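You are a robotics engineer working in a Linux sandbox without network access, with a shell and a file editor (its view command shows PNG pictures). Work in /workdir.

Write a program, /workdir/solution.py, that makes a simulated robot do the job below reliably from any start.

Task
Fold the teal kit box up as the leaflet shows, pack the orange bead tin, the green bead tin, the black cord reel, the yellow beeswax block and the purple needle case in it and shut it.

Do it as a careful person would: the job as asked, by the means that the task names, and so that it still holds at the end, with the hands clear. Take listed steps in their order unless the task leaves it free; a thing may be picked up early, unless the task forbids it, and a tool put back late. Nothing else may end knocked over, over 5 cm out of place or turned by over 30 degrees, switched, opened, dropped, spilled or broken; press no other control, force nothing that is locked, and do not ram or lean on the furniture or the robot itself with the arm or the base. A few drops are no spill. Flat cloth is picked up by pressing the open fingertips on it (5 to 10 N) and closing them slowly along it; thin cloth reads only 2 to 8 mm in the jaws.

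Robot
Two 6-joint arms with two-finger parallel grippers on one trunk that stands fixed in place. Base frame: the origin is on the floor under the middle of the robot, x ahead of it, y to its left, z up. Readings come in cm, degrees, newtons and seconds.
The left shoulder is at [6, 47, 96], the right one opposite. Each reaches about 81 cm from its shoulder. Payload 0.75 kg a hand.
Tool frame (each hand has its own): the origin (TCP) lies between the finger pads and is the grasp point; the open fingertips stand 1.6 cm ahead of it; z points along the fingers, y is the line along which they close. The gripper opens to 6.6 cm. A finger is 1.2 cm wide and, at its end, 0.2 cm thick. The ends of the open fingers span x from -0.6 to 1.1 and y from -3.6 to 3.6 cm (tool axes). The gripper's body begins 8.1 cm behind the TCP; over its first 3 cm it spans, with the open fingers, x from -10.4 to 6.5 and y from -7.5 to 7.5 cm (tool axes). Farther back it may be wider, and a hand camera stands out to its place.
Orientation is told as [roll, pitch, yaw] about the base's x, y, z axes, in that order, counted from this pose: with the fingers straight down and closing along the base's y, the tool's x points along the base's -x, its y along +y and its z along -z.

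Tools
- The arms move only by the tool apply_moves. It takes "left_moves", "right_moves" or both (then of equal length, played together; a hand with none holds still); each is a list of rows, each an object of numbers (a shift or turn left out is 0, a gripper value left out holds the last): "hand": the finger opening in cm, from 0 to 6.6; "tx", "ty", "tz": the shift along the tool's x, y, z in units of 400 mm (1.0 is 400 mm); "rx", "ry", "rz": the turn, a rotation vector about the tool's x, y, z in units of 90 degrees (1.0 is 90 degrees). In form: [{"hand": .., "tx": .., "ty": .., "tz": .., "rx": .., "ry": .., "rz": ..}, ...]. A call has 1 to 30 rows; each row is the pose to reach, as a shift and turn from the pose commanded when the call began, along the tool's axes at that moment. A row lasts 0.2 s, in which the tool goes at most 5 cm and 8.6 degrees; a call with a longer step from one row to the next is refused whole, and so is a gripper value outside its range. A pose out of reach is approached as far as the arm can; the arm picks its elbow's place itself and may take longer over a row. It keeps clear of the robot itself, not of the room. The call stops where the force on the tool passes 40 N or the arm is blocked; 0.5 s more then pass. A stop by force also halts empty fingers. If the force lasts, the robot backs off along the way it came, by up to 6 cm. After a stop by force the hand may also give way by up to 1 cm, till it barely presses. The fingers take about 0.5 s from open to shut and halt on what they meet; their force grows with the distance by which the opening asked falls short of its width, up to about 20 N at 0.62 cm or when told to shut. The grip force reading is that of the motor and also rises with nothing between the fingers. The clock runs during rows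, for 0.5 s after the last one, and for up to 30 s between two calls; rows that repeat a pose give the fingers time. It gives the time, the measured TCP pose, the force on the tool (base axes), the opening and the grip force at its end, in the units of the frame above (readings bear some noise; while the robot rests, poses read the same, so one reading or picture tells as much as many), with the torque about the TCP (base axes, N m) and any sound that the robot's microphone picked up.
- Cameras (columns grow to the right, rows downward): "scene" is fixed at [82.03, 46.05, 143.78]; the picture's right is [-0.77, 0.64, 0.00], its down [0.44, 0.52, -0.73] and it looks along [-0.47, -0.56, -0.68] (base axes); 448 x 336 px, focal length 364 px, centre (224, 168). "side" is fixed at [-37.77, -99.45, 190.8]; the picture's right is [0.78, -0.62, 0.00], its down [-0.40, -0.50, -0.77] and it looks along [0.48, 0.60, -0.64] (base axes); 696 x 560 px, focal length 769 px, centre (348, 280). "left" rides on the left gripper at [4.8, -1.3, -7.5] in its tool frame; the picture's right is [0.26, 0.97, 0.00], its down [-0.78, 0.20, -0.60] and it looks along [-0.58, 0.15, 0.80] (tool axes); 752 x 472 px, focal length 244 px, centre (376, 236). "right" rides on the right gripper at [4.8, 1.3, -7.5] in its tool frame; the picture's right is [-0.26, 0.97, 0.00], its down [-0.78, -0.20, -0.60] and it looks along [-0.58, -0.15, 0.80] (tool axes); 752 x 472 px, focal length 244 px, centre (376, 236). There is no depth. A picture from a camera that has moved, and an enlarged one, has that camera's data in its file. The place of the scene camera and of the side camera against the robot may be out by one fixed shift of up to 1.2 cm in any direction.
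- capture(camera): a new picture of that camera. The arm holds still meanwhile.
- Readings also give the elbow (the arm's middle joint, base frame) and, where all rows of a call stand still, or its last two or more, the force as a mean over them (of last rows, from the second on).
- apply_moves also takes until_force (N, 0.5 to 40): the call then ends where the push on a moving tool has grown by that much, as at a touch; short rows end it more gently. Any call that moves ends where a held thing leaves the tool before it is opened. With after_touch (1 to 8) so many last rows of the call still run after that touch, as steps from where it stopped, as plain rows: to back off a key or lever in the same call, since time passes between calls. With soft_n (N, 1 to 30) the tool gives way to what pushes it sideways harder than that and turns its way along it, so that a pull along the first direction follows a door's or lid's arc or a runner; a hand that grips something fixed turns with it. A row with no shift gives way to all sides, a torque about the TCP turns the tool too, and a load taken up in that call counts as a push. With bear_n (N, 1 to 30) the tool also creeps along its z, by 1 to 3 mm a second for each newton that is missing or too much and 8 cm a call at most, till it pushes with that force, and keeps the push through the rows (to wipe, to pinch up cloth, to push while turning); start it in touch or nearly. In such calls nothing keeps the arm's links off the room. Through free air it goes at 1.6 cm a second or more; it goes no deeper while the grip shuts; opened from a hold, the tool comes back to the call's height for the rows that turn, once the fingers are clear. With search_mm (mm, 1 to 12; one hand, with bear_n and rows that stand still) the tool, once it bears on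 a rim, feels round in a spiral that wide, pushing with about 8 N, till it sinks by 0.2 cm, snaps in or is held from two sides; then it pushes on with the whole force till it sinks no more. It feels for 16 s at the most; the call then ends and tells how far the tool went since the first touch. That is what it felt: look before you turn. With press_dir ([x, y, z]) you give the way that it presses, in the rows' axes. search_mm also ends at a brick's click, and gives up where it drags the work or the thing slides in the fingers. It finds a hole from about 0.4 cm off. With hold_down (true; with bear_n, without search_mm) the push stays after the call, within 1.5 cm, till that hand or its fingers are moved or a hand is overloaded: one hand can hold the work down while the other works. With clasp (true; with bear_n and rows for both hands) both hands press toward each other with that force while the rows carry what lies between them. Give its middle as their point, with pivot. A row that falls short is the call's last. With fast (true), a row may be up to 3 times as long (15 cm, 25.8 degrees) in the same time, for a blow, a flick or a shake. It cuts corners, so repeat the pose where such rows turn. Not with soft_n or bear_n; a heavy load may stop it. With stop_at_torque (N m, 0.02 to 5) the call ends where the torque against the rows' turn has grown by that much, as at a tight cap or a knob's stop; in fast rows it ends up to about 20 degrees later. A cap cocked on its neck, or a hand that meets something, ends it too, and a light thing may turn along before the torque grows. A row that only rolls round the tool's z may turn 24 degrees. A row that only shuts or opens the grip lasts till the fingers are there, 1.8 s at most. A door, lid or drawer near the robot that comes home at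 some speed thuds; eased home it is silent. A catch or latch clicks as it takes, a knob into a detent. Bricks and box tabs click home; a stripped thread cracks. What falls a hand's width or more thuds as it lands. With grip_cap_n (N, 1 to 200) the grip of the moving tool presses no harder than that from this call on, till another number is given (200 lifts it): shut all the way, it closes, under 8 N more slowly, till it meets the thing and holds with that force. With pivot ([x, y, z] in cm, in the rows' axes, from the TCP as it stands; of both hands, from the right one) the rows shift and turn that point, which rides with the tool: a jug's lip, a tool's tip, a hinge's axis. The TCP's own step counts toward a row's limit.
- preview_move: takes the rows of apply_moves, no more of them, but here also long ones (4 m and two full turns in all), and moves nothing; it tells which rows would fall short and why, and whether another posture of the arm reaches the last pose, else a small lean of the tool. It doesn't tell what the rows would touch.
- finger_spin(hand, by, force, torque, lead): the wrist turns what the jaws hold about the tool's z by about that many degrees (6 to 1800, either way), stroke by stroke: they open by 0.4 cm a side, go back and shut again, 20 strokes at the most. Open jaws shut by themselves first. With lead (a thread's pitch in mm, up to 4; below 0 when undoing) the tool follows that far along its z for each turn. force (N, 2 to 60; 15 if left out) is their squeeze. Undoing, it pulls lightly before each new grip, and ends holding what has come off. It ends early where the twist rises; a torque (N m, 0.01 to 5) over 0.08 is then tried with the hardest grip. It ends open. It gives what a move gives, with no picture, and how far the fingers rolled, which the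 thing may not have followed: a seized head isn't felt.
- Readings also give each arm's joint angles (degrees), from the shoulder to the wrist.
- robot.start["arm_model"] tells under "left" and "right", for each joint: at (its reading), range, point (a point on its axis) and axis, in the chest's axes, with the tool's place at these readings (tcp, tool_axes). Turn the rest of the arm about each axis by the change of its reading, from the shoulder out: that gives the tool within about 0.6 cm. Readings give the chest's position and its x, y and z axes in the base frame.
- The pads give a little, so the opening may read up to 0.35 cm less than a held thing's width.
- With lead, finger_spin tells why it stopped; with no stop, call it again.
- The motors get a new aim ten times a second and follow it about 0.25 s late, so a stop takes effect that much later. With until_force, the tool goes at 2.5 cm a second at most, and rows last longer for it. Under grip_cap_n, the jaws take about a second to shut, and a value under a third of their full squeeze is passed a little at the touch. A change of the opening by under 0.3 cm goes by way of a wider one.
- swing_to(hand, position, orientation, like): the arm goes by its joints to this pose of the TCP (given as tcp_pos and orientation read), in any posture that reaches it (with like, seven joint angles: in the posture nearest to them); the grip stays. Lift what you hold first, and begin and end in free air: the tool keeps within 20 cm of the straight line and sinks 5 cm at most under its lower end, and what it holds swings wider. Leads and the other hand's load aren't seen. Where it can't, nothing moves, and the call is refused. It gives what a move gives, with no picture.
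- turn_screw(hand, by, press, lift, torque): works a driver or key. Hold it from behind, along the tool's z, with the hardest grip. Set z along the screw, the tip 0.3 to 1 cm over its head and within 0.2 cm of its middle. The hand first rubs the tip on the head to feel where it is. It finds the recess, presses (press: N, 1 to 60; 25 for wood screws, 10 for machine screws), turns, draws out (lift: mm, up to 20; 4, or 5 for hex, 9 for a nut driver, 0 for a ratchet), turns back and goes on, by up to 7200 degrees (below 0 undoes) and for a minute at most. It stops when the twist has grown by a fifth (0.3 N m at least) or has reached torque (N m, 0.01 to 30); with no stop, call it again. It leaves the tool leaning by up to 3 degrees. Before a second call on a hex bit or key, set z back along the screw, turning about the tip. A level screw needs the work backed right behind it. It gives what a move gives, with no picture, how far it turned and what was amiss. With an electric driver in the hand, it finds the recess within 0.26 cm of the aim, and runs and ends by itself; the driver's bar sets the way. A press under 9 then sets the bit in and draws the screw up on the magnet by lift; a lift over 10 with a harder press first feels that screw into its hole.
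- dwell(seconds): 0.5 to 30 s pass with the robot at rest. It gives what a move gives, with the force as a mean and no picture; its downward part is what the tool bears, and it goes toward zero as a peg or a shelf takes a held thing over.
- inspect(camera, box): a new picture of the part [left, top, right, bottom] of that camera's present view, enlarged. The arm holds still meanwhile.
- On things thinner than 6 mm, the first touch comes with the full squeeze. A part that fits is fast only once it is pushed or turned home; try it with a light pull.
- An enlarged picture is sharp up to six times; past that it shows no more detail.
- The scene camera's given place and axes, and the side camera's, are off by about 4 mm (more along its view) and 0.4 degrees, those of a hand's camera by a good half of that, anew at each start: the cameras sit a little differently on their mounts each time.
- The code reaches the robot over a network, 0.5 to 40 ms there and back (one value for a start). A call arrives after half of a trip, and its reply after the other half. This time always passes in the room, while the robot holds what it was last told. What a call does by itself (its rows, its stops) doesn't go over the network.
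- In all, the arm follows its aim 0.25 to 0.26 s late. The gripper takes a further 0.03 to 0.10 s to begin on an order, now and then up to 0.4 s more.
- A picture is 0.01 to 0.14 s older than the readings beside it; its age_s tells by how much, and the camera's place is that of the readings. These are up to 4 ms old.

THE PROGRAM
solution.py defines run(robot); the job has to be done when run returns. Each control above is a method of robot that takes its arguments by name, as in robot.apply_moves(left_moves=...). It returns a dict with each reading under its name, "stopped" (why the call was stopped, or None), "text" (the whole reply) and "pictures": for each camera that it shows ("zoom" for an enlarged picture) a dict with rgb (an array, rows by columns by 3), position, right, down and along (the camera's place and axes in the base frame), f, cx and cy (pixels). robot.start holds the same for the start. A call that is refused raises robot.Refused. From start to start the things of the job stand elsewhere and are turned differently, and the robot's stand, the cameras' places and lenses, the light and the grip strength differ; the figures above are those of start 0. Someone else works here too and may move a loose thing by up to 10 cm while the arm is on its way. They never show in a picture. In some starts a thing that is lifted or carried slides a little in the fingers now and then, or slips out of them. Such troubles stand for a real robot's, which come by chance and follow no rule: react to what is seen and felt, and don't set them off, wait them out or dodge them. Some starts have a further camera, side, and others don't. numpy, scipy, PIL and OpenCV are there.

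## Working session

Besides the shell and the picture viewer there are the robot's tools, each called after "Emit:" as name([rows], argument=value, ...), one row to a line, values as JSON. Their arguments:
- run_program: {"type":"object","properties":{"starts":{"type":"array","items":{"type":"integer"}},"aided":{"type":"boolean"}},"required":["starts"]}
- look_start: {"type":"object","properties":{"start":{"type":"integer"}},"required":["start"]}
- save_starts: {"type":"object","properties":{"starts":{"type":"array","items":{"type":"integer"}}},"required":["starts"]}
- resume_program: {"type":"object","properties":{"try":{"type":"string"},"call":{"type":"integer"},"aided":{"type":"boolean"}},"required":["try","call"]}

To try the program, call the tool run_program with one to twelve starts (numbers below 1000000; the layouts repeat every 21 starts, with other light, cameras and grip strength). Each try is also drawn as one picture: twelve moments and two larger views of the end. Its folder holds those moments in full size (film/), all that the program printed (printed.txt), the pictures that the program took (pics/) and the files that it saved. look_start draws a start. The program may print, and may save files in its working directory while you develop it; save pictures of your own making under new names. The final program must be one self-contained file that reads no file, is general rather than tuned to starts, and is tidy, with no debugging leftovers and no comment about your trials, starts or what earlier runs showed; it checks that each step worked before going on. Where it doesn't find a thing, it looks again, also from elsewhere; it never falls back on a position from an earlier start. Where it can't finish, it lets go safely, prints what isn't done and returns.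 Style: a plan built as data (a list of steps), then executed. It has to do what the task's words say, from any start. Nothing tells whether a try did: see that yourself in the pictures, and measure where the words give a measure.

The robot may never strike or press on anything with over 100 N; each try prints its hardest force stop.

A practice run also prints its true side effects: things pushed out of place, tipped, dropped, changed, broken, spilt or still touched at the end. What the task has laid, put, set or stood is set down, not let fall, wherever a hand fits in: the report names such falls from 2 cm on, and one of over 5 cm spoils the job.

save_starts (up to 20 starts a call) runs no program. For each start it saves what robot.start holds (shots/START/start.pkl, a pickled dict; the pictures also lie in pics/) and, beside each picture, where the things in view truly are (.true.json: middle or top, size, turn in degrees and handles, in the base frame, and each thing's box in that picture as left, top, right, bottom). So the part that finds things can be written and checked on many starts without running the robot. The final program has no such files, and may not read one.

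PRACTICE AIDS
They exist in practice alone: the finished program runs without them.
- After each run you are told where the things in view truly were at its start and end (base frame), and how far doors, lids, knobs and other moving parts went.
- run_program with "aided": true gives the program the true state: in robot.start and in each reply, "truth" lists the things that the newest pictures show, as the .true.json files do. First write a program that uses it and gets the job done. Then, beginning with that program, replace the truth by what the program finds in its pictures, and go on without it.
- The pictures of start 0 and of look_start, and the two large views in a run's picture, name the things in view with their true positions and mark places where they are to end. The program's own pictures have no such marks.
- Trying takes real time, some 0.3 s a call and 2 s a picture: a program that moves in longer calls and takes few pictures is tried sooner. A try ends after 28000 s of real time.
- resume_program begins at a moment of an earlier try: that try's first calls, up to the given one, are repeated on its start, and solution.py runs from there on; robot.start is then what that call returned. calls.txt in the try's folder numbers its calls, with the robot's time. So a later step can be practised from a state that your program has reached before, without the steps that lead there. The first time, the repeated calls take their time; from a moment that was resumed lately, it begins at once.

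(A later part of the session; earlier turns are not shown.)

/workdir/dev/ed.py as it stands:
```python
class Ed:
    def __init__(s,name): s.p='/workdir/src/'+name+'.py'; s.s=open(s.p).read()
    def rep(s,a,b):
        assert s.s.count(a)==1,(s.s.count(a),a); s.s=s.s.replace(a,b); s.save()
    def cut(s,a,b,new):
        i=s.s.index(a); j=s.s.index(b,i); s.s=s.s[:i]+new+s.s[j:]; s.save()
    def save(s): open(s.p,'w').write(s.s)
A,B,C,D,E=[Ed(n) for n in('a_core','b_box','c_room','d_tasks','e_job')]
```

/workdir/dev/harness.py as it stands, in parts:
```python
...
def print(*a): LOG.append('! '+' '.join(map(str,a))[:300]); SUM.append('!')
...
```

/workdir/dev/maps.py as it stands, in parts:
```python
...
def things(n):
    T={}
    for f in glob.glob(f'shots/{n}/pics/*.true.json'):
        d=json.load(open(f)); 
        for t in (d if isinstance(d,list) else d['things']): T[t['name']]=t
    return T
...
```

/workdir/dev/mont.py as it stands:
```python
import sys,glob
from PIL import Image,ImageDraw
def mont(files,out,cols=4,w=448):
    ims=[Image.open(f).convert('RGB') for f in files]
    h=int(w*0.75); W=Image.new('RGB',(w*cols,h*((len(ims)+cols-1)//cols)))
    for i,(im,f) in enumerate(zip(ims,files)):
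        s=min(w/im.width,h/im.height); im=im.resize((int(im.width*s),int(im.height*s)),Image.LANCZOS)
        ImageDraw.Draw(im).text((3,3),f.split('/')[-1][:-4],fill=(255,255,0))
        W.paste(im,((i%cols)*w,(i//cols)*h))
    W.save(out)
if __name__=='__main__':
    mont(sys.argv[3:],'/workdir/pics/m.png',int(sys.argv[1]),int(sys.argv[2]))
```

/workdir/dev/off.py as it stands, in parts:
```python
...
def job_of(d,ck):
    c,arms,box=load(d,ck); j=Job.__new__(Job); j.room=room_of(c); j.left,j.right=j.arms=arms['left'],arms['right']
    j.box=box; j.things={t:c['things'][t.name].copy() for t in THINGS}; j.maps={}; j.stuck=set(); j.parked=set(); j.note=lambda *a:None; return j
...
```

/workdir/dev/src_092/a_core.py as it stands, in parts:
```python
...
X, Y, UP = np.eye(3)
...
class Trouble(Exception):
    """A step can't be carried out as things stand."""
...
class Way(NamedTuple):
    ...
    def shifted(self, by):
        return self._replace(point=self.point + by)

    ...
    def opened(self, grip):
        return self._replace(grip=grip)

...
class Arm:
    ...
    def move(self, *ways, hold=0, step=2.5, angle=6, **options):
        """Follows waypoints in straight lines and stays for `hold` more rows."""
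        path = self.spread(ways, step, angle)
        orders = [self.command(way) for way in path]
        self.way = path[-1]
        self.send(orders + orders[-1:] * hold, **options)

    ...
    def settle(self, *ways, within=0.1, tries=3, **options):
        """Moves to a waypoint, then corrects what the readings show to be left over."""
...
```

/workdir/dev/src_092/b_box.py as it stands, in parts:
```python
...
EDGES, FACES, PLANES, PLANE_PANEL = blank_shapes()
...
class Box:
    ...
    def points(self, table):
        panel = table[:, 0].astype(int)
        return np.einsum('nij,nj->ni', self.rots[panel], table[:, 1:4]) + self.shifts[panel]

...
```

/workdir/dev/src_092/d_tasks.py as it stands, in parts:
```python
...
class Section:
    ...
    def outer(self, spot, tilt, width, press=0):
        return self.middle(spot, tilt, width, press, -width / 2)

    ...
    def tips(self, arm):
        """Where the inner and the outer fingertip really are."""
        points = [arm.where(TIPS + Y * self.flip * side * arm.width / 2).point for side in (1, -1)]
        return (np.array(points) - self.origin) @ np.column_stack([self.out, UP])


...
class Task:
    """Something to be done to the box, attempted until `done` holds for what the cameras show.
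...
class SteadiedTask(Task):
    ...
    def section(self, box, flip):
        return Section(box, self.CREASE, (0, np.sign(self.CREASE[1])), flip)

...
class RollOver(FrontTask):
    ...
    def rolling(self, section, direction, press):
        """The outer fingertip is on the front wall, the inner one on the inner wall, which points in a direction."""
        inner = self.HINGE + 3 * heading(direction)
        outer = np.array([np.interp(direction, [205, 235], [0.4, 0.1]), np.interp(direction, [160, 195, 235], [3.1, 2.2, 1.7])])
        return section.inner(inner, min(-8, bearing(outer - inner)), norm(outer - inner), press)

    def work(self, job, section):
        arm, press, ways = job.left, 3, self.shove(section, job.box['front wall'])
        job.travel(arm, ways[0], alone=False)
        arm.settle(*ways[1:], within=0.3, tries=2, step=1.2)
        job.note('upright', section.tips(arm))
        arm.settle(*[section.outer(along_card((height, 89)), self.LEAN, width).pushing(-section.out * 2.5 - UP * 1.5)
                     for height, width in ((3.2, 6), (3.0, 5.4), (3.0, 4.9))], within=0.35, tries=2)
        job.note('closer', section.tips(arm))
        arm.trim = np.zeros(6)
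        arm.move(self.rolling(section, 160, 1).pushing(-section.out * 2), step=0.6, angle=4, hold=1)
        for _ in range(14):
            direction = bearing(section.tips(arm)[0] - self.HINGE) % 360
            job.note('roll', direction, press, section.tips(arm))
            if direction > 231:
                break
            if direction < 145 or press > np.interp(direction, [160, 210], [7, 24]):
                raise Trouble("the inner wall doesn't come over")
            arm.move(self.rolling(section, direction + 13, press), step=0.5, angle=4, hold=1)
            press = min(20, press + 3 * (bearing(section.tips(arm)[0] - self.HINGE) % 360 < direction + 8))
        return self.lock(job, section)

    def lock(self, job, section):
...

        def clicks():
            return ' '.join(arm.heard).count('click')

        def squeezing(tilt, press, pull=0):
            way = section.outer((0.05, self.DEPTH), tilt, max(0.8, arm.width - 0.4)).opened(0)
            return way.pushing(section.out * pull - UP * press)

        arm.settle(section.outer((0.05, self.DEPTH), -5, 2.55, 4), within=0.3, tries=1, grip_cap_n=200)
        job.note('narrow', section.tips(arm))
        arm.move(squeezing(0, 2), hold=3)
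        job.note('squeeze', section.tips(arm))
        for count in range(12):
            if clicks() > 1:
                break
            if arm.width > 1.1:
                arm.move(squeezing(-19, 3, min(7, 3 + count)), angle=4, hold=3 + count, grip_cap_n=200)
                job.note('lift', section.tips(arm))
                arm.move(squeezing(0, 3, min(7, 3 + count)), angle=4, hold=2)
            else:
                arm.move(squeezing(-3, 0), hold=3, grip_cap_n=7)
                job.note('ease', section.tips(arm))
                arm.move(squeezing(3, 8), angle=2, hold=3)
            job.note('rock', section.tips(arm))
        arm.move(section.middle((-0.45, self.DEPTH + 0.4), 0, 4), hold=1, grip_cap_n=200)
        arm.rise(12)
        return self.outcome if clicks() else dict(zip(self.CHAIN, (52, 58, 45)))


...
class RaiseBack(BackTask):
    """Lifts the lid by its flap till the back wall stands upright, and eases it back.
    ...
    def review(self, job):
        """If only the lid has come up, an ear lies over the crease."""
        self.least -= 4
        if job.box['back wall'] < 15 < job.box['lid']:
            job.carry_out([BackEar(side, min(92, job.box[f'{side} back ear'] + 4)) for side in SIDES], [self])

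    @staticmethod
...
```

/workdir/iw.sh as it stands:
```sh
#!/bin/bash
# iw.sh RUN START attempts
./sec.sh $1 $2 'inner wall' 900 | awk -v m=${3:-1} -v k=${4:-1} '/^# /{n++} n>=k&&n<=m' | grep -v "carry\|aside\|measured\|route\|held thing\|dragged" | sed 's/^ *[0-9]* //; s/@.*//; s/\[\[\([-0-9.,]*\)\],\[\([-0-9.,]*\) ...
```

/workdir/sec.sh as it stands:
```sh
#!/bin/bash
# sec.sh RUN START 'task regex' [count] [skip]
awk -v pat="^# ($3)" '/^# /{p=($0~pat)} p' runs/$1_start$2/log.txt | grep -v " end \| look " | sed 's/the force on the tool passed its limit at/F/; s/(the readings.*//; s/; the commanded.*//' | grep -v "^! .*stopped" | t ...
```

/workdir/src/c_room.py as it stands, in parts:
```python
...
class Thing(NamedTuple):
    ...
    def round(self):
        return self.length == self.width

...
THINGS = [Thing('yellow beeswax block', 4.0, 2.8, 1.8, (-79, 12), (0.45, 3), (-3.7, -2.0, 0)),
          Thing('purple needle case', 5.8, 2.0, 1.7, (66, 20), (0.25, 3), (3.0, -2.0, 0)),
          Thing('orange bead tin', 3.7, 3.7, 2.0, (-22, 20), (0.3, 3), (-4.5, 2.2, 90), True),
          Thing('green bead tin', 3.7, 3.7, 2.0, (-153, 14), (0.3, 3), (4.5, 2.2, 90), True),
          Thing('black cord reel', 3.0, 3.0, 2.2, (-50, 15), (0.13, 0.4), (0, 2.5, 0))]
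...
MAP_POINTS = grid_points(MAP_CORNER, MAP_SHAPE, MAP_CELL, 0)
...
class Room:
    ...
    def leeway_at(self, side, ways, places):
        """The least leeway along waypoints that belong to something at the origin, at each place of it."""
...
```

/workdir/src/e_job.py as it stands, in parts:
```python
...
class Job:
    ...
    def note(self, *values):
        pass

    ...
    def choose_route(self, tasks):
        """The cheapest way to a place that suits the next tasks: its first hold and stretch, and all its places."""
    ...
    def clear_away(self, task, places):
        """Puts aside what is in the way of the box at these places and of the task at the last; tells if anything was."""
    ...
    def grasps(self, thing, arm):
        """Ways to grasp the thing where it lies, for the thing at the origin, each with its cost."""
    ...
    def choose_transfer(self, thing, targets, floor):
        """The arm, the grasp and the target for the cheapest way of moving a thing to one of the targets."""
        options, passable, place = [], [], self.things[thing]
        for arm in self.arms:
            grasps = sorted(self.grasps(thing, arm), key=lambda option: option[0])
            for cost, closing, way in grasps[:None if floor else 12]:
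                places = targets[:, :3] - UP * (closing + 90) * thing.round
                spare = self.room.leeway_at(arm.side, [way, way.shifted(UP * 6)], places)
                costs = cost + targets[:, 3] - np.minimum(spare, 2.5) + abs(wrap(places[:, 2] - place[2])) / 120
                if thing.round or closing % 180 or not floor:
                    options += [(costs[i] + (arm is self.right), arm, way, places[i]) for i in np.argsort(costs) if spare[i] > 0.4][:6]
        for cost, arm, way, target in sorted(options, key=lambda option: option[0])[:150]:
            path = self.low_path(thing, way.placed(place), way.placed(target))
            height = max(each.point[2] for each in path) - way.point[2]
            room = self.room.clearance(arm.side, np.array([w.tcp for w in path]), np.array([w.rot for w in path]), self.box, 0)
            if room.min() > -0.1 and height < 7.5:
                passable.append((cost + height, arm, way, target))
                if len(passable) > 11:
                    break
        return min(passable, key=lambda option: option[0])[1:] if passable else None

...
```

```bash
cd /workdir && cat > dev/t7.py <<'E'
exec(open('/workdir/dev/off.py').read())
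job=job_of('runs/092_start7',665); thing=THINGS[4]
print({t.name:p.round(1) for t,p in job.things.items()})
for arm in job.arms:
    g=sorted(job.grasps(thing,arm),key=lambda o:o[0]); print(arm.side,len(g),[(round(c,1),cl) for c,cl,w in g[:14]])
orig=job.room.clearance
def cl(*a):
    r=orig(*a); print('clear',r.min().round(1),r.argmin(),len(r),a[1][r.argmin()].round(1)) if cl.n<12 else None; cl.n+=1; return r
cl.n=0; job.room.clearance=cl
job.transfer=lambda t,s,f: (print(len(s), s[s[:,3].argsort()[:3]], job.choose_transfer(t,s,f)),False)[1]
task=RaiseBack(); arm,hold,stretch,route=job.choose_route([task]); job.clear_away(task,route); print(cl.n)
import matplotlib; matplotlib.use('Agg'); import matplotlib.pyplot as plt
plt.figure(figsize=(8,6)); m=MAP_POINTS[job.room.to_clutter==0][::7]; plt.plot(m[:,1],m[:,0],'k.',ms=1); p=job.box.points(EDGES); plt.plot(p[:,1],p[:,0],'c.',ms=1)
for t,q in job.things.items(): plt.plot(q[1],q[0],'o')
plt.gca().invert_xaxis(); plt.axis('equal'); plt.savefig('pics/m.png',dpi=80)
E
python3 dev/t7.py
```

```text
{'yellow beeswax block': array([ 41.3,  -3.9, -76.6]), 'purple needle case': array([29. , -1.4,  0. ]), 'orange bead tin': array([34. , -1.4, 75. ]), 'green bead tin': array([ 56.8,  -2.8, -73.3]), 'black cord reel': array([31.5, 61.1, 90. ])}
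left 85 [(-7.3, 60), (-7.3, 75), (-7.3, 90), (-7.3, 105), (-7.3, 120), (-7.3, 240), (-7.3, 255), (-7.3, 270), (-7.3, 285), (np.float64(-7.2), 0), (np.float64(-7.2), 15), (np.float64(-7.2), 30), (np.float64(-7.2), 45), (np.float64(-7.2), 300)]
right 0 []
256 [[46.5         1.09090909  0.          3.22646612]
 [46.5         1.09090909 45.          3.22646612]
 [46.5         1.09090909 90.          3.22646612]] None
0Traceback (most recent call last):
  File "/workdir/dev/t7.py", line 12, in <module>
    import matplotlib; matplotlib.use('Agg'); import matplotlib.pyplot as plt
    ^^^^^^^^^^^^^^^^^
ModuleNotFoundError: No module named 'matplotlib'
```

```bash
cd /workdir && cat > dev/t7.py <<'E'
exec(open('/workdir/dev/off.py').read())
job=job_of('runs/092_start7',665); thing=THINGS[4]
S=[]
job.transfer=lambda t,s,f: S.append(s)
task=RaiseBack(); arm,hold,stretch,route=job.choose_route([task]); job.clear_away(task,route)
targets=S[0]; print(np.unique(targets[:,:2],axis=0).round(1).tolist())
g=sorted(job.grasps(thing,job.left),key=lambda o:o[0])
for cost,closing,way in g[:3]:
    places = targets[:, :3] - UP * (closing + 90) * thing.round
    print(closing, job.room.leeway_at('left', [way, way.shifted(UP * 6)], places).max(), way.rot[:,2])
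E
python3 dev/t7.py
```

```text
[[44.0, 1.1], [46.5, -3.9], [46.5, -1.4], [46.5, 1.1], [46.5, 3.6], [49.0, -3.9], [49.0, -1.4], [49.0, 1.1], [49.0, 3.6], [49.0, 6.1], [51.5, -3.9], [51.5, -1.4], [51.5, 1.1], [51.5, 3.6], [51.5, 6.1], [51.5, 8.6], [54.0, 1.1], [54.0, 3.6], [54.0, 6.1], [54.0, 8.6], [54.0, 11.1], [54.0, 13.6], [56.5, 3.6], [56.5, 6.1], [56.5, 8.6], [56.5, 11.1], [56.5, 13.6], [59.0, 3.6], [59.0, 6.1], [59.0, 8.6], [59.0, 11.1], [59.0, 13.6]]
60 -0.010980738055209827 [ 0.  0. -1.]
75 -0.010980738055209827 [ 0.  0. -1.]
90 -0.010980738055209827 [ 0.  0. -1.]
```

```bash
cd /workdir && PYTHONPATH=dev python3 - <<'E'
from ed import *
E.rep("""            grasps = sorted(self.grasps(thing, arm), key=lambda option: option[0])
            for cost, closing, way in grasps[:None if floor else 12]:
""","""            enough = len(options) + (900 if floor else 70)
            for cost, closing, way in sorted(self.grasps(thing, arm), key=lambda option: option[0]):
                if len(options) > enough:
                    break
""")
D.rep('''        """If only the lid has come up, an ear lies over the crease."""
        self.least -= 4
''','''        """If only the lid has come up, an ear lies over the crease."""
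        self.least -= 4
        if job.stuck:
            self.KEEP_FREE = Task.KEEP_FREE
''')
E
cat > dev/t7.py <<'E'
exec(open('/workdir/dev/off.py').read())
job=job_of('runs/092_start7',665); thing=THINGS[4]
job.transfer=lambda t,s,f: print(job.choose_transfer(t,s,f))
task=RaiseBack(); arm,hold,stretch,route=job.choose_route([task]); job.clear_away(task,route)
E
python3 dev/t7.py | tail -3; tail -1 runs/092_start15/printed.txt; ./iw.sh 092 15 200 | head -90 | cut -c1-170
```

```text
(<__main__.FakeArm object at 0x7f4c5264f8c0>, Way(point=array([ 0.        ,  0.        , 74.67474701]), rot=array([[ 6.91654801e-01,  7.07106781e-01, -1.47015766e-01],
       [ 6.91654801e-01, -7.07106781e-01, -1.47015766e-01],
       [-2.07911691e-01,  1.00282547e-17, -9.78147601e-01]]), tip=array([0.  , 0.  , 1.69]), grip=5.0, force=array([0., 0., 0.])), array([  49.        ,    6.09090909, -270.        ]))
LS30 LS68 LS81 LS84 RS28 RS65 RS78 RS84 LF77 RF77 LB75 RB80 WT8 ! WT20 WT23 WT27 WT39 WT59 FW26 IW66 IW39 IW39 IW41 IW40 IW46 IW69 TROUBLE the inner wall doesn't stay as it should | calls 740 t 1357 real 1430 cpu 27
# inner wall call 374 t=675
hold [0.0,-0.1,-0.2] 23.1 w3.5 g0 F23/3 FW27 WT64 IW0 
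upright (-4.0,8.5 0.0,3.3) w6.6 g0 F-8/25 FW93 WT56 IW0 
closer (-2.9,7.2 0.0,3.3) w4.9 g0 F4/23 FW93 WT55 IW0 
roll 166.8 3 (-3.4,5.4 0.2,2.7) w4.5 g1 F-2/23 FW90 WT72 IW3 
roll 184.9 3 (-3.5,4.4 0.4,2.1) w4.5 g2 F6/22 FW91 WT77 IW13 
roll 196.1 3 (-3.4,3.8 0.3,2.1) w4.1 g2 F10/23 FW91 WT70 IW34 
roll 217.9 3 (-2.8,2.9 0.6,1.6) w3.6 g2 F0/26 FW86 WT84 IW40 
roll 244.1 3 (-1.6,2.2 0.6,1.6) w2.3 g7 F-4/25 FW88 WT85 IW62 
narrow (-2.6,0.8 0.7,0.6) w3.4 g31 F2/23 FW83 WT52 IW82 
squeeze (-2.1,0.5 0.7,0.5) w2.9 g32 F-2/24 FW85 WT36 IW105 
lift (-2.7,1.6 0.8,0.5) w3.7 g33 F0/20 FW78 WT34 IW95 
rock (-1.8,0.4 0.8,0.4) w2.7 g27 F-0/22 FW87 WT15 IW126 
lift (-2.6,1.5 0.8,0.3) w3.6 g33 F0/19 FW79 WT24 IW105 
rock (-1.9,0.5 0.9,0.5) w2.9 g28 F3/21 FW84 WT11 IW124 
lift (-2.5,1.5 0.9,0.4) w3.6 g33 F-2/19 FW75 WT22 IW104 
rock (-1.9,0.7 1.1,0.7) w3.0 g34 F-0/21 FW83 WT2 IW124 
lift (-2.0,1.6 1.1,0.6) w3.3 g33 F-0/18 FW69 WT8 IW115 
rock (-2.0,0.6 1.1,0.6) w3.2 g33 F3/20 FW82 WT2 IW118 
lift (-1.7,1.6 1.3,0.6) w3.2 g33 F-0/19 FW64 WT2 IW118 
rock (-1.8,0.6 1.4,0.6) w3.2 g33 F1/19 FW79 WT4 IW116 
lift (-1.5,1.6 1.5,0.6) w3.2 g33 F-2/19 FW61 WT3 IW116 
rock (-2.0,0.6 1.2,0.6) w3.2 g33 F3/19 FW82 WT2 IW115 
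lift (-1.7,1.5 1.3,0.5) w3.2 g33 F-1/18 FW64 WT2 IW115 
rock (-1.9,0.5 1.3,0.5) w3.3 g33 F4/19 FW80 WT2 IW114 
lift (-1.5,1.6 1.6,0.5) w3.3 g33 F-1/19 FW60 WT4 IW114 
rock (-1.8,0.6 1.4,0.6) w3.3 g33 F1/18 FW80 WT3 IW114 
lift (-1.6,1.5 1.5,0.5) w3.3 g33 F-2/17 FW63 WT2 IW114 
rock (-1.8,0.5 1.4,0.5) w3.3 g33 F1/18 FW81 WT3 IW114 
lift (-1.6,1.6 1.5,0.5) w3.3 g33 F-1/17 FW62 WT2 IW114 
rock (-1.9,0.5 1.3,0.6) w3.3 g33 F4/18 FW82 WT2 IW114 
lift (-1.6,1.5 1.5,0.5) w3.3 g33 F-0/18 FW63 WT2 IW114 
rock (-1.7,0.5 1.5,0.5) w3.2 g33 F1/18 FW80 WT4 IW114 
lift (-1.5,1.6 1.5,0.6) w3.2 g33 F-1/18 FW63 WT2 IW114 
rock (-1.6,0.5 1.5,0.5) w3.2 g33 F2/18 FW79 WT4 IW114 
= est FW49 WT27 IW66 LS84 LF86 LB71 RS85 RF97 RB81 
= tru FW50 WT22 IW70 LS85 LF82 LB71 RS84 RF82 RB80 
# inner wall call 429 t=782
hold [0.0,-0.0,-0.2] 24.8 w3.5 g0 F25/2 FW50 WT22 IW70 
upright (-3.9,8.6 0.0,3.4) w6.6 g0 F-6/24 FW91 WT22 IW70 
closer (-2.8,7.3 0.2,3.4) w4.9 g0 F4/24 FW89 WT22 IW70 
roll 176.5 3 (-3.2,4.9 0.5,2.2) w4.5 g1 F-0/25 FW82 WT31 IW70 
roll 205.7 3 (-3.7,3.1 0.3,1.0) w4.5 g1 F-0/24 FW82 WT38 IW82 
roll 232.0 3 (-2.9,1.6 0.8,0.4) w3.8 g31 F-10/24 FW83 WT25 IW102 
narrow (-2.1,0.5 0.8,0.3) w2.9 g28 F3/23 FW88 WT18 IW122 
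squeeze (-1.6,0.2 0.9,0.2) w2.5 g31 F0/21 FW90 WT17 IW129 
lift (-1.1,0.5 0.7,-0.0) w2.0 g32 F-2/21 FW90 WT35 IW126 
rock (-1.0,0.0 1.0,0.0) w2.1 g33 F1/19 FW90 WT37 IW120 
lift (-0.8,0.5 0.8,-0.0) w1.8 g25 F-0/19 FW90 WT45 IW121 
rock (0.3,0.0 1.1,0.1) w0.8 g28 F-0/18 FW91 WT60 IW119 
ease (0.2,0.1 1.1,0.1) w0.8 g8 F-7/20 FW91 WT60 IW119 
rock (0.2,0.0 1.1,0.1) w0.9 g9 F4/18 FW91 WT61 IW119 
ease (0.2,0.2 1.1,0.2) w0.8 g9 F-7/19 FW90 WT61 IW119 
rock (0.2,0.1 1.1,0.2) w0.8 g9 F5/18 FW90 WT61 IW118 
ease (0.2,0.3 1.1,0.2) w0.8 g9 F-8/21 FW90 WT61 IW118 
rock (0.3,0.1 1.1,0.2) w0.8 g9 F5/19 FW90 WT62 IW118 
ease (0.2,0.3 1.1,0.3) w0.8 g9 F-7/21 FW90 WT62 IW118 
rock (0.3,0.1 1.2,0.2) w0.8 g8 F7/18 FW90 WT62 IW117 
ease (0.2,0.2 1.1,0.2) w0.8 g8 F-8/20 FW90 WT62 IW117 
rock (0.2,0.1 1.1,0.2) w0.8 g8 F4/19 FW90 WT63 IW117 
ease (0.2,0.3 1.1,0.2) w0.8 g9 F-7/21 FW90 WT63 IW117 
rock (0.2,0.2 1.1,0.2) w0.8 g9 F5/19 FW90 WT63 IW117 
ease (0.2,0.3 1.1,0.3) w0.8 g8 F-6/20 FW90 WT63 IW117 
rock (0.3,0.2 1.1,0.2) w0.8 g9 F5/18 FW90 WT63 IW116 
ease (0.2,0.3 1.1,0.3) w0.8 g9 F-7/20 FW90 WT63 IW116 
rock (0.2,0.2 1.1,0.2) w0.8 g9 F5/20 FW90 WT64 IW116 
ease (0.2,0.3 1.1,0.2) w0.8 g9 F-7/20 FW90 WT64 IW116 
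rock (0.3,0.2 1.1,0.2) w0.8 g9 F2/20 FW90 WT64 IW116 
ease (0.2,0.3 1.1,0.3) w0.8 g9 F-6/22 FW90 WT64 IW116 
rock (0.3,0.2 1.1,0.2) w0.8 g9 F4/19 FW90 WT64 IW116 
= est FW47 WT66 IW39 LS84 LF96 LB68 RS85 RF101 RB81 
= tru FW50 WT34 IW74 LS85 LF83 LB67 RS84 RF82 RB80 
# inner wall call 479 t=863
hold [-0.0,-0.0,-0.2] 23.4 w3.5 g0 F23/2 FW50 WT34 IW74 
upright (-3.7,8.4 0.2,3.2) w6.6 g0 F-9/24 FW91 WT32 IW74 
closer (-2.7,7.3 0.2,3.4) w4.9 g0 F4/23 FW91 WT32 IW73 
roll 176.1 3 (-2.9,4.9 0.7,2.2) w4.5 g2 F-7/24 FW82 WT32 IW73 
roll 206.6 3 (-3.4,3.2 0.6,1.1) w4.5 g1 F-0/24 FW81 WT36 IW83 
roll 235.8 3 (-2.2,2.0 0.7,1.0) w3.1 g1 F-3/25 FW87 WT47 IW96 
narrow (-1.8,0.5 0.7,0.3) w2.5 g2 F-0/24 FW89 WT49 IW105 
squeeze (-0.1,0.3 0.7,0.3) w0.8 g33 F-4/23 FW91 WT58 IW121 
ease (-0.1,0.4 0.7,0.3) w0.8 g9 F-8/23 FW91 WT60 IW120 
rock (-0.0,0.3 0.7,0.3) w0.8 g9 F4/22 FW91 WT61 IW118 
ease (-0.1,0.5 0.7,0.5) w0.9 g7 F-7/22 FW90 WT61 IW118 
rock (-0.0,0.3 0.8,0.3) w0.9 g7 F6/21 FW90 WT61 IW118 
ease (-0.1,0.5 0.8,0.5) w0.9 g7 F-7/23 FW90 WT61 IW118 
rock (-0.0,0.3 0.8,0.4) w0.8 g6 F6/21 FW90 WT62 IW118 
ease (-0.0,0.6 0.8,0.5) w0.9 g7 F-6/22 FW90 WT62 IW118 
rock (-0.0,0.4 0.9,0.4) w0.9 g7 F7/20 FW90 WT62 IW118 
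ease (-0.0,0.5 0.8,0.4) w0.9 g7 F-6/22 FW90 WT62 IW118 
```

```bash
cd /workdir && grep -n "roll\|narrow\|squeeze" runs/092_start15/log.txt | head -8 | cut -c1-150; sed -n 384,396p runs/092_start15/calls.txt | cut -c1-600; for s in 4 9 16 17 23 26 7; do echo start $s; grep -E "^  [0-9]+ (roll|narrow|squeeze) |^! inner" runs/092_start$s/log.txt | sed -E 's/ @.*//; s/^  [0-9]+ //' | grep -B2 -A1 "narrow\|^!" | cut -c1-120; done
```

```text
176:  385 roll 166.83 3 [[-3.41,5.44],[0.26,2.73]] w4.56 g1 F-2/23 | FW90 WT72 IW3 @40.9,13.7,140 t0
177:  386 roll 184.94 3 [[-3.56,4.48],[0.41,2.18]] w4.59 g2 F6/22 | FW91 WT77 IW13 @40.9,13.7,140 t0
178:  387 roll 196.13 3 [[-3.47,3.88],[0.32,2.12]] w4.18 g2 F10/23 | FW91 WT70 IW34 @40.9,13.7,140 t0
181:  393 roll 217.95 3 [[-2.82,2.9],[0.63,1.66]] w3.67 g2 F0/26 | FW86 WT84 IW40 @41.0,14.0,141 t0
182:  394 roll 244.19 3 [[-1.64,2.29],[0.63,1.69]] w2.35 g7 F-4/25 | FW88 WT85 IW62 @41.0,14.1,141 t0
183:  396 narrow [[-2.65,0.89],[0.77,0.62]] w3.43 g31 F2/23 | FW83 WT52 IW82 @41.1,14.1,141 t0
184:  397 squeeze [[-2.17,0.53],[0.79,0.55]] w2.96 g32 F-2/24 | FW85 WT36 IW105 @41.1,14.2,141 t0
218:  441 roll 176.58 3 [[-3.2,4.91],[0.5,2.21]] w4.59 g1 F-0/25 | FW82 WT31 IW70 @40.9,14.6,142 t0
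384 692.5 s apply_moves
385 694.1 s apply_moves
386 695.4 s apply_moves
387 696.5 s apply_moves
388 697.6 s apply_moves
389 698.6 s apply_moves
390 700.1 s apply_moves
391 701.3 s apply_moves
392 702.3 s apply_moves
393 703.2 s apply_moves
394 704.9 s apply_moves
395 706.5 s apply_moves
396 708.0 s apply_moves
start 4
roll 186.46 15 [[-3.57,4.4],[0.35,2.56]] w4.33 g5 F27/22 | FW92 WT56 IW38
roll 188.68 18 [[-3.55,4.28],[0.41,2.48]] w4.35 g5 F30/21 | FW92 WT54 IW43
! inner wall: the inner wall doesn't come over
roll 171.46 3 [[-3.12,5.15],[0.56,2.52]] w4.52 g1 F-6/24 | FW79 WT64 IW31
roll 190.79 3 [[-3.31,4.21],[0.73,2.08]] w4.56 g2 F8/23 | FW82 WT57 IW51
! inner wall: stopped in row 2 (right hand): the force on the tool passed its limit at 40 N (the readings are from after
roll 170.18 3 [[-3.15,5.22],[0.57,2.55]] w4.58 g1 F-6/25 | FW77 WT64 IW31
--
roll 229.72 3 [[-2.23,2.65],[0.37,1.93]] w2.70 g1 F5/24 | FW87 WT86 IW51
roll 245.41 3 [[-1.59,2.26],[0.4,1.87]] w2.03 g4 F3/30 | FW88 WT97 IW54
narrow [[-2.17,0.73],[0.44,0.53]] w2.62 g3 F6/31 | FW88 WT97 IW57
squeeze [[-1.82,0.7],[0.4,0.72]] w2.22 g32 F5/30 | FW90 WT92 IW67
start 9
roll 223.65 6 [[-2.77,2.54],[0.52,1.42]] w3.48 g2 F3/7 | FW87 WT92 IW39
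roll 242.13 6 [[-2.14,1.56],[0.17,1.0]] w2.37 g5 F0/10 | FW88 WT97 IW57
narrow [[-2.17,0.85],[0.19,0.64]] w2.37 g4 F5/11 | FW88 WT97 IW60
squeeze [[-2.07,0.77],[0.18,0.75]] w2.25 g31 F6/11 | FW88 WT96 IW63
start 16
roll 210.88 6 [[-3.39,2.99],[0.4,1.53]] w4.06 g2 F8/22 | FW86 WT75 IW48
roll 237.66 6 [[-2.5,1.51],[0.31,0.69]] w2.93 g4 F2/23 | FW88 WT87 IW60
narrow [[-1.83,0.31],[0.82,0.09]] w2.66 g4 F-2/23 | FW88 WT97 IW58
squeeze [[-1.54,0.33],[0.84,0.33]] w2.38 g26 F1/23 | FW88 WT96 IW62
start 17
roll 219.20 3 [[-2.54,3.05],[0.98,1.65]] w3.78 g2 F1/25 | FW87 WT96 IW23
roll 244.09 3 [[-1.7,2.18],[0.83,1.55]] w2.61 g4 F0/11 | FW88 WT97 IW46
narrow [[-1.84,1.11],[0.8,0.9]] w2.65 g5 F7/12 | FW88 WT98 IW54
squeeze [[-1.49,0.9],[0.77,0.92]] w2.26 g21 F8/12 | FW88 WT97 IW61
start 23
roll 208.82 3 [[-2.9,3.4],[0.91,1.69]] w4.17 g2 F-4/24 | FW86 WT80 IW35
roll 237.72 3 [[-1.85,2.53],[1.08,1.6]] w3.08 g2 F4/23 | FW88 WT96 IW39
narrow [[-1.5,0.64],[1.04,0.44]] w2.55 g5 F0/22 | FW88 WT98 IW59
squeeze [[-1.25,0.65],[1.06,0.66]] w2.31 g32 F-0/23 | FW88 WT94 IW65
start 26
roll 227.60 15 [[-3.17,1.77],[0.3,0.5]] w3.70 g8 F6/21 | FW87 WT48 IW89
roll 249.02 15 [[-1.95,0.84],[0.3,0.37]] w2.30 g18 F8/20 | FW89 WT51 IW107
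narrow [[-2.29,0.22],[0.34,0.01]] w2.64 g4 F4/21 | FW88 WT58 IW96
squeeze [[-1.03,0.23],[0.34,0.24]] w1.37 g29 F4/21 | FW90 WT64 IW109
start 7
roll 203.59 12 [[-3.07,3.6],[0.46,2.25]] w3.78 g7 F25/23 | FW91 WT65 IW45
roll 239.17 12 [[-2.31,1.63],[0.85,0.58]] w3.33 g2 F0/23 | FW88 WT93 IW49
narrow [[-2.75,0.42],[0.66,0.14]] w3.42 g21 F-6/23 | FW84 WT73 IW65
squeeze [[-2.44,0.28],[0.73,0.28]] w3.17 g24 F-2/23 | FW85 WT72 IW70
```

```bash
cd /workdir && for s in 26 7 4; do echo start $s; grep -E "^  [0-9]+ (squeeze|lift|ease|rock) |heard" runs/092_start$s/log.txt | sed -E 's/ @.*//; s/^  [0-9]+ //' | grep -A14 "^squeeze" | head -16| cut -c1-120; done; ./iw.sh 092 4 400 | head -32 | cut -c1-120
```

```text
start 26
squeeze [[-1.03,0.23],[0.34,0.24]] w1.37 g29 F4/21 | FW90 WT64 IW109
lift [[-1.32,0.48],[0.22,-0.03]] w1.63 g33 F2/19 | FW89 WT65 IW106
rock [[-0.91,0.2],[0.38,0.2]] w1.29 g22 F3/21 | FW89 WT70 IW104
lift [[-1.3,0.48],[0.27,-0.04]] w1.65 g33 F6/20 | FW90 WT70 IW109
rock [[-0.44,0.21],[0.4,0.21]] w0.84 g27 F3/20 | FW90 WT73 IW107
ease [[-0.52,0.29],[0.39,0.25]] w0.91 g9 F-12/20 | FW90 WT73 IW107
rock [[-0.47,0.22],[0.46,0.27]] w0.93 g7 F9/19 | FW90 WT76 IW104
ease [[-0.51,0.27],[0.42,0.23]] w0.93 g6 F-9/20 | FW90 WT76 IW104
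rock [[-0.49,0.21],[0.48,0.25]] w0.97 g8 F8/19 | FW90 WT79 IW101
ease [[-0.52,0.26],[0.41,0.22]] w0.93 g7 F-5/20 | FW90 WT79 IW101
  heard click, click
rock [[-0.49,0.22],[0.48,0.27]] w0.97 g8 F10/20 | FW90 WT80 IW100
start 7
squeeze [[-2.44,0.28],[0.73,0.28]] w3.17 g24 F-2/23 | FW85 WT72 IW70
lift [[-3.01,1.46],[0.72,0.19]] w3.94 g25 F-5/21 | FW79 WT55 IW75
rock [[-1.77,0.2],[0.82,0.21]] w2.59 g25 F-4/22 | FW87 WT36 IW111
lift [[-2.72,1.33],[0.77,0.15]] w3.68 g25 F-4/20 | FW81 WT37 IW96
rock [[-1.74,0.2],[0.82,0.21]] w2.56 g24 F-3/21 | FW87 WT34 IW114
lift [[-2.67,1.33],[0.78,0.15]] w3.65 g25 F-6/19 | FW81 WT33 IW100
rock [[-1.66,0.18],[0.87,0.2]] w2.53 g25 F-2/20 | FW87 WT34 IW115
lift [[-2.6,1.31],[0.83,0.15]] w3.62 g25 F-5/19 | FW81 WT32 IW102
rock [[-1.59,0.2],[0.91,0.21]] w2.50 g24 F-3/19 | FW87 WT32 IW117
lift [[-2.54,1.29],[0.86,0.15]] w3.58 g25 F-5/17 | FW82 WT30 IW104
rock [[-1.53,0.19],[0.97,0.2]] w2.50 g25 F-3/19 | FW88 WT33 IW116
lift [[-2.51,1.26],[0.88,0.12]] w3.58 g25 F-5/18 | FW82 WT30 IW105
rock [[-1.48,0.2],[0.98,0.21]] w2.46 g25 F-4/19 | FW88 WT34 IW116
lift [[-1.18,1.02],[0.67,0.4]] w1.95 g22 F-4/21 | FW90 WT33 IW129
rock [[-1.11,0.21],[1.0,0.2]] w2.11 g25 F-4/18 | FW89 WT41 IW117
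start 4
squeeze [[-1.82,0.7],[0.4,0.72]] w2.22 g32 F5/30 | FW90 WT92 IW67
lift [[-1.17,0.94],[0.35,0.44]] w1.60 g33 F11/30 | FW89 WT71 IW100
rock [[-0.39,0.51],[0.45,0.53]] w0.84 g22 F6/30 | FW90 WT71 IW109
ease [[-0.43,0.55],[0.43,0.52]] w0.86 g22 F-7/29 | FW90 WT71 IW109
rock [[-0.35,0.46],[0.5,0.52]] w0.86 g22 F12/29 | FW90 WT78 IW103
ease [[-0.4,0.5],[0.45,0.47]] w0.86 g23 F-7/30 | FW90 WT78 IW102
  heard click, click
rock [[-0.34,0.42],[0.51,0.48]] w0.86 g22 F12/28 | FW90 WT80 IW100
# inner wall call 352 t=606
hold [-0.1,-0.2,-0.1] 25.1 w3.5 g0 F25/1 FW31 WT65 IW1 
upright (-3.8,8.5 0.2,3.4) w6.5 g1 F-6/25 FW89 WT57 IW1 
closer (-2.8,7.0 0.1,3.2) w4.8 g0 F5/25 FW90 WT56 IW1 
roll 161.8 3 (-3.2,5.6 0.4,2.9) w4.5 g0 F-2/24 FW89 WT68 IW3 
roll 170.1 3 (-3.5,5.2 0.4,2.8) w4.6 g4 F10/22 FW91 WT65 IW11 
roll 175.0 6 (-3.6,5.0 0.4,2.7) w4.6 g3 F15/23 FW92 WT64 IW16 
roll 179.6 9 (-3.6,4.7 0.5,2.5) w4.6 g4 F16/23 FW92 WT61 IW24 
roll 184.3 12 (-3.5,4.5 0.2,2.5) w4.3 g5 F21/22 FW92 WT58 IW34 
roll 186.4 15 (-3.5,4.4 0.3,2.5) w4.3 g5 F27/22 FW92 WT56 IW38 
roll 188.6 18 (-3.5,4.2 0.4,2.4) w4.3 g5 F30/21 FW92 WT54 IW43 
! inner wall: the inner wall doesn't come over
= est FW53 WT63 IW32 LS85 LF97 LB62 RS84 RF94 RB64 
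= tru FW52 WT65 IW31 LS84 LF82 LB61 RS84 RF82 RB63 
# inner wall call 384 t=650
hold [-0.2,-0.1,-0.1] 24.9 w3.4 g0 F25/2 FW52 WT65 IW31 
upright (-3.8,8.5 0.2,3.4) w6.5 g0 F-5/25 FW86 WT58 IW31 
closer (-2.8,7.0 0.2,3.1) w4.9 g0 F2/25 FW87 WT57 IW31 
roll 171.4 3 (-3.1,5.1 0.5,2.5) w4.5 g1 F-6/24 FW79 WT64 IW31 
roll 190.7 3 (-3.3,4.2 0.7,2.0) w4.5 g2 F8/23 FW82 WT57 IW51 
STOP stopped in row 2 (right hand): F 40 N 
= est FW55 WT76 IW14 LS85 LF101 LB60 RS84 RF106 RB62 
= tru FW52 WT65 IW32 LS84 LF82 LB61 RS84 RF82 RB63 
# inner wall call 410 t=689
hold [-0.2,-0.2,-0.1] 23.5 w3.4 g0 F24/2 FW51 WT65 IW32 
upright (-3.8,8.5 0.2,3.4) w6.5 g0 F-6/25 FW85 WT58 IW31 
closer (-3.0,7.2 0.0,3.3) w4.9 g0 F5/25 FW88 WT56 IW31 
roll 170.1 3 (-3.1,5.2 0.5,2.5) w4.5 g1 F-6/25 FW77 WT64 IW31 
roll 187.0 3 (-3.3,4.3 0.7,2.2) w4.6 g2 F8/23 FW80 WT57 IW49 
roll 198.7 3 (-3.3,3.7 0.3,2.1) w4.0 g3 F8/23 FW82 WT54 IW61 
roll 215.2 3 (-2.8,3.0 0.4,1.8) w3.5 g2 F0/25 FW84 WT74 IW51 
roll 229.7 3 (-2.2,2.6 0.3,1.9) w2.7 g1 F5/24 FW87 WT86 IW51 
```

```bash
cd /workdir && PYTHONPATH=dev python3 - <<'E'
from ed import *
D.rep("""            if direction > 231:
                break
""","""            if direction > 231 and arm.width < 2.8:
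                break
""")
D.rep("arm.move(self.rolling(section, direction + 13, press), step=0.5, angle=4, hold=1)","arm.move(self.rolling(section, min(241, direction + 13), press), step=0.5, angle=4, hold=1)")
D.rep("""        arm.settle(section.outer((0.05, self.DEPTH), -5, 2.55, 4), within=0.3, tries=1, grip_cap_n=200)
        job.note('narrow', section.tips(arm))
""","""        arm.settle(section.outer((0.05, self.DEPTH), -5, 2.4, 4).opened(min(arm.grip, 2.3)), within=0.3, tries=1)
        job.note('narrow', section.tips(arm))
        if arm.width > 2.95:
            raise Trouble("the inner wall's edge is caught on a finger")
""")
D.rep("""                job.note('ease', section.tips(arm))
                arm.move(squeezing(3, 8), angle=2, hold=3)
""","""                job.note('ease', section.tips(arm))
                if count > 4 and count % 2:
                    arm.move(arm.way.opened(1.4), section.outer((0.05, 2), 0, 1.4), hold=1)
                    arm.move(section.outer((0.05, 2), 0, 0.9).opened(0), hold=4, grip_cap_n=13)
                arm.move(squeezing(3, 8 + 8 * (count > 4)), step=0.5, angle=2, hold=3)
""")
E
tail -1 runs/092_start16/printed.txt; ./sec.sh 092 16 'black cord' 70 | cut -c1-190 | sed -E 's/(LS|LF|LB|LW|RS|RF|RB|RW|FW|WT|IW)[0-9]+ //g' | head -70
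```

```text
! LS-1 LS24 LS68 LS83 RS30 RS6 RS36 RS68 RS81 LF79 RF79 ! LB77 RB82 WT6 WT20 WT24 WT38 WT60 FW28 IW96 LB103 RB104 ! LW3 LW60 LW96 RW39 RW68 RW99 FL41 FL69 BW37 yellow+ purple+ orange+ green+ ! black- black- ! black- ! black- ! black- ! black- ! black- ! black- TROUBLE the black cord reel doesn't stay as it should | calls 1007 t 1518 real 1319 cpu 46
# black cord reel call 746 t=1246
  748 measured left [29.0,-4.29,60.0] [28.85,-4.19,135.0] [36.02,15.38,-294.68] w6.60 g0 F0/-0 |  @35.5,12.8,-10 t0
  752 carry 2.90 0 w2.90 g10 F2/-0 |  @35.5,12.8,-10 t0
  753 carry 2.90 1.30 w2.90 g10 F-3/1 |  @35.5,12.8,-10 t0
  754 carry 2.64 5.41 w2.64 g10 F2/-0 |  @38.9,21.9,-8 t0
  STOP stopped in row 3 (left hand): F 52 N 
= est BW38 FL55 @39.2,22.9,-8
= tru BW37 FL53 @39.1,22.6,-8 t0
# black cord reel call 784 t=1291
  787 measured left [36.38,13.38,-2.75] [36.83,14.67,20.56] [39.6,25.36,-83.34] w6.60 g0 F0/2 |  @39.1,22.6,-8 t0
  790 carry 2.76 0 w2.76 g11 F2/2 |  @39.2,23.2,-10 t0
  791 carry 2.76 5.41 w2.76 g11 F-4/1 |  @39.2,23.2,-10 t0
  792 carry 2.76 5.41 w2.76 g11 F-3/1 |  @39.2,23.2,-10 t0
= est BW36 FL54 @39.2,23.3,-10
= tru BW37 FL53 @39.2,23.2,-10 t0
# black cord reel call 802 t=1315
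! black cord reel: no hand can take the black cord reel
= est BW36 FL55 @39.2,23.4,-10
= tru BW37 FL53 @39.2,23.2,-10 t0
# black cord reel call 833 t=1344
  835 measured left [41.59,-10.98,69.3] None [39.64,25.82,-264.99] w6.55 g0 F1/1 |  @39.2,23.2,-10 t0
  863 measured left [41.34,-10.98,32.99] None [39.64,25.82,65.01] w6.55 g0 F2/1 |  @39.2,23.2,-10 t0
! black cord reel: no hand can take the black cord reel
= est BW36 FL55 @39.3,23.3,-10
= tru BW37 FL53 @39.2,23.2,-10 t0
# black cord reel call 887 t=1398
  889 measured right [49.88,-12.07,4.74] None [31.5,3.21,0.0] w6.60 g0 F1/2 |  @39.2,23.2,-10 t0
! black cord reel: no hand can take the black cord reel
= est BW36 FL55 @39.3,23.3,-10
= tru BW37 FL53 @39.2,23.2,-10 t0
# black cord reel call 912 t=1422
  914 measured right [49.83,-12.22,-0.05] None [31.5,3.21,0.0] w6.60 g0 F1/2 |  @39.2,23.2,-10 t0
! black cord reel: no hand can take the black cord reel
= est BW36 FL54 @39.2,23.3,-10
= tru BW37 FL53 @39.2,23.2,-10 t0
# black cord reel call 937 t=1445
  939 measured right [49.62,-12.12,4.45] None [31.5,3.21,0.0] w6.60 g0 F1/2 |  @39.2,23.2,-10 t0
  941 measured right [25.12,-17.12,35.32] None [31.5,5.71,-30.0] w6.60 g0 F-3/1 |  @39.2,23.2,-10 t0
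  967 measured right [41.59,-10.82,35.87] [42.87,-11.91,15.26] [31.5,3.21,30.0] w6.60 g0 F2/-3 |  @39.2,23.2,-10 t0
  969 measured right [42.87,-11.91,35.87] [44.13,-12.61,100.3] [31.5,3.21,30.0] w6.60 g0 F2/-4 |  @39.2,23.2,-10 t0
  974 carry 0.00 0 w0.00 g16 F1/-2 |  @39.2,23.2,-10 t0
! black cord reel: the black cord reel isn't in the hand
= est BW36 FL54 @39.3,23.3,-10
= tru BW37 FL53 @39.2,23.2,-10 t0
# black cord reel call 993 t=1502
! black cord reel: no hand can take the black cord reel
= est BW36 FL54 @39.3,23.3,-10
= tru BW37 FL53 @39.2,23.2,-10 t0
TROUBLE the black cord reel doesn't stay as it should
```

```bash
cd /workdir && ls runs/092_start16/pics | awk -F_ '$1>=780 && $1<=836' | grep png | tr '\n' ' '; python3 dev/mont.py 3 560 $(ls runs/092_start16/pics/*.png | awk -F/ '{n=$NF+0; if (n>=746 && n<=803) print}' | tail -9)
```

```text
785_zoom.png 787_left.png 805_zoom.png 807_left.png 823_zoom.png 827_right.png 829_right.png 832_left.png 835_left.png 
```

View /workdir/pics/m.png

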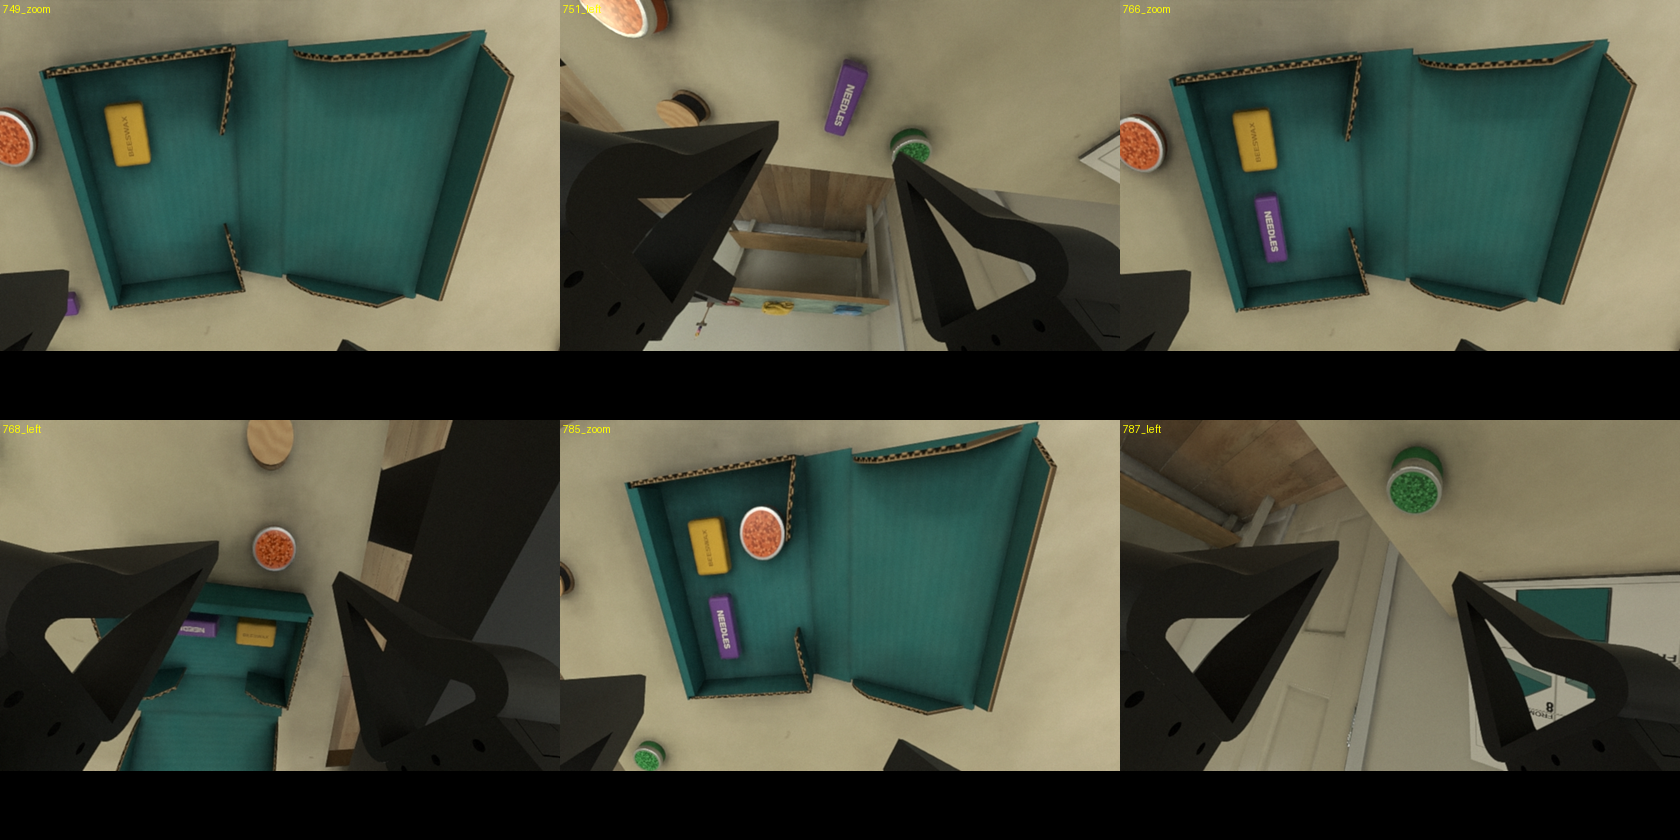

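```bash
cd /workdir && ls runs/092_start16/pics/*.png | awk -F/ '{n=$NF+0; if (n>=805 && n<=870) print $NF}' | tr '\n' ' '; python3 dev/mont.py 3 560 $(ls runs/092_start16/pics/*.png | awk -F/ '{n=$NF+0; if (n>=823 && n<=870) print}' | grep -v right| head -6)
```

```text
805_zoom.png 807_left.png 823_zoom.png 827_right.png 829_right.png 832_left.png 835_left.png 837_left.png 840_right.png 842_right.png 844_right.png 847_left.png 862_zoom.png 867_zoom.png 869_left.png 
```

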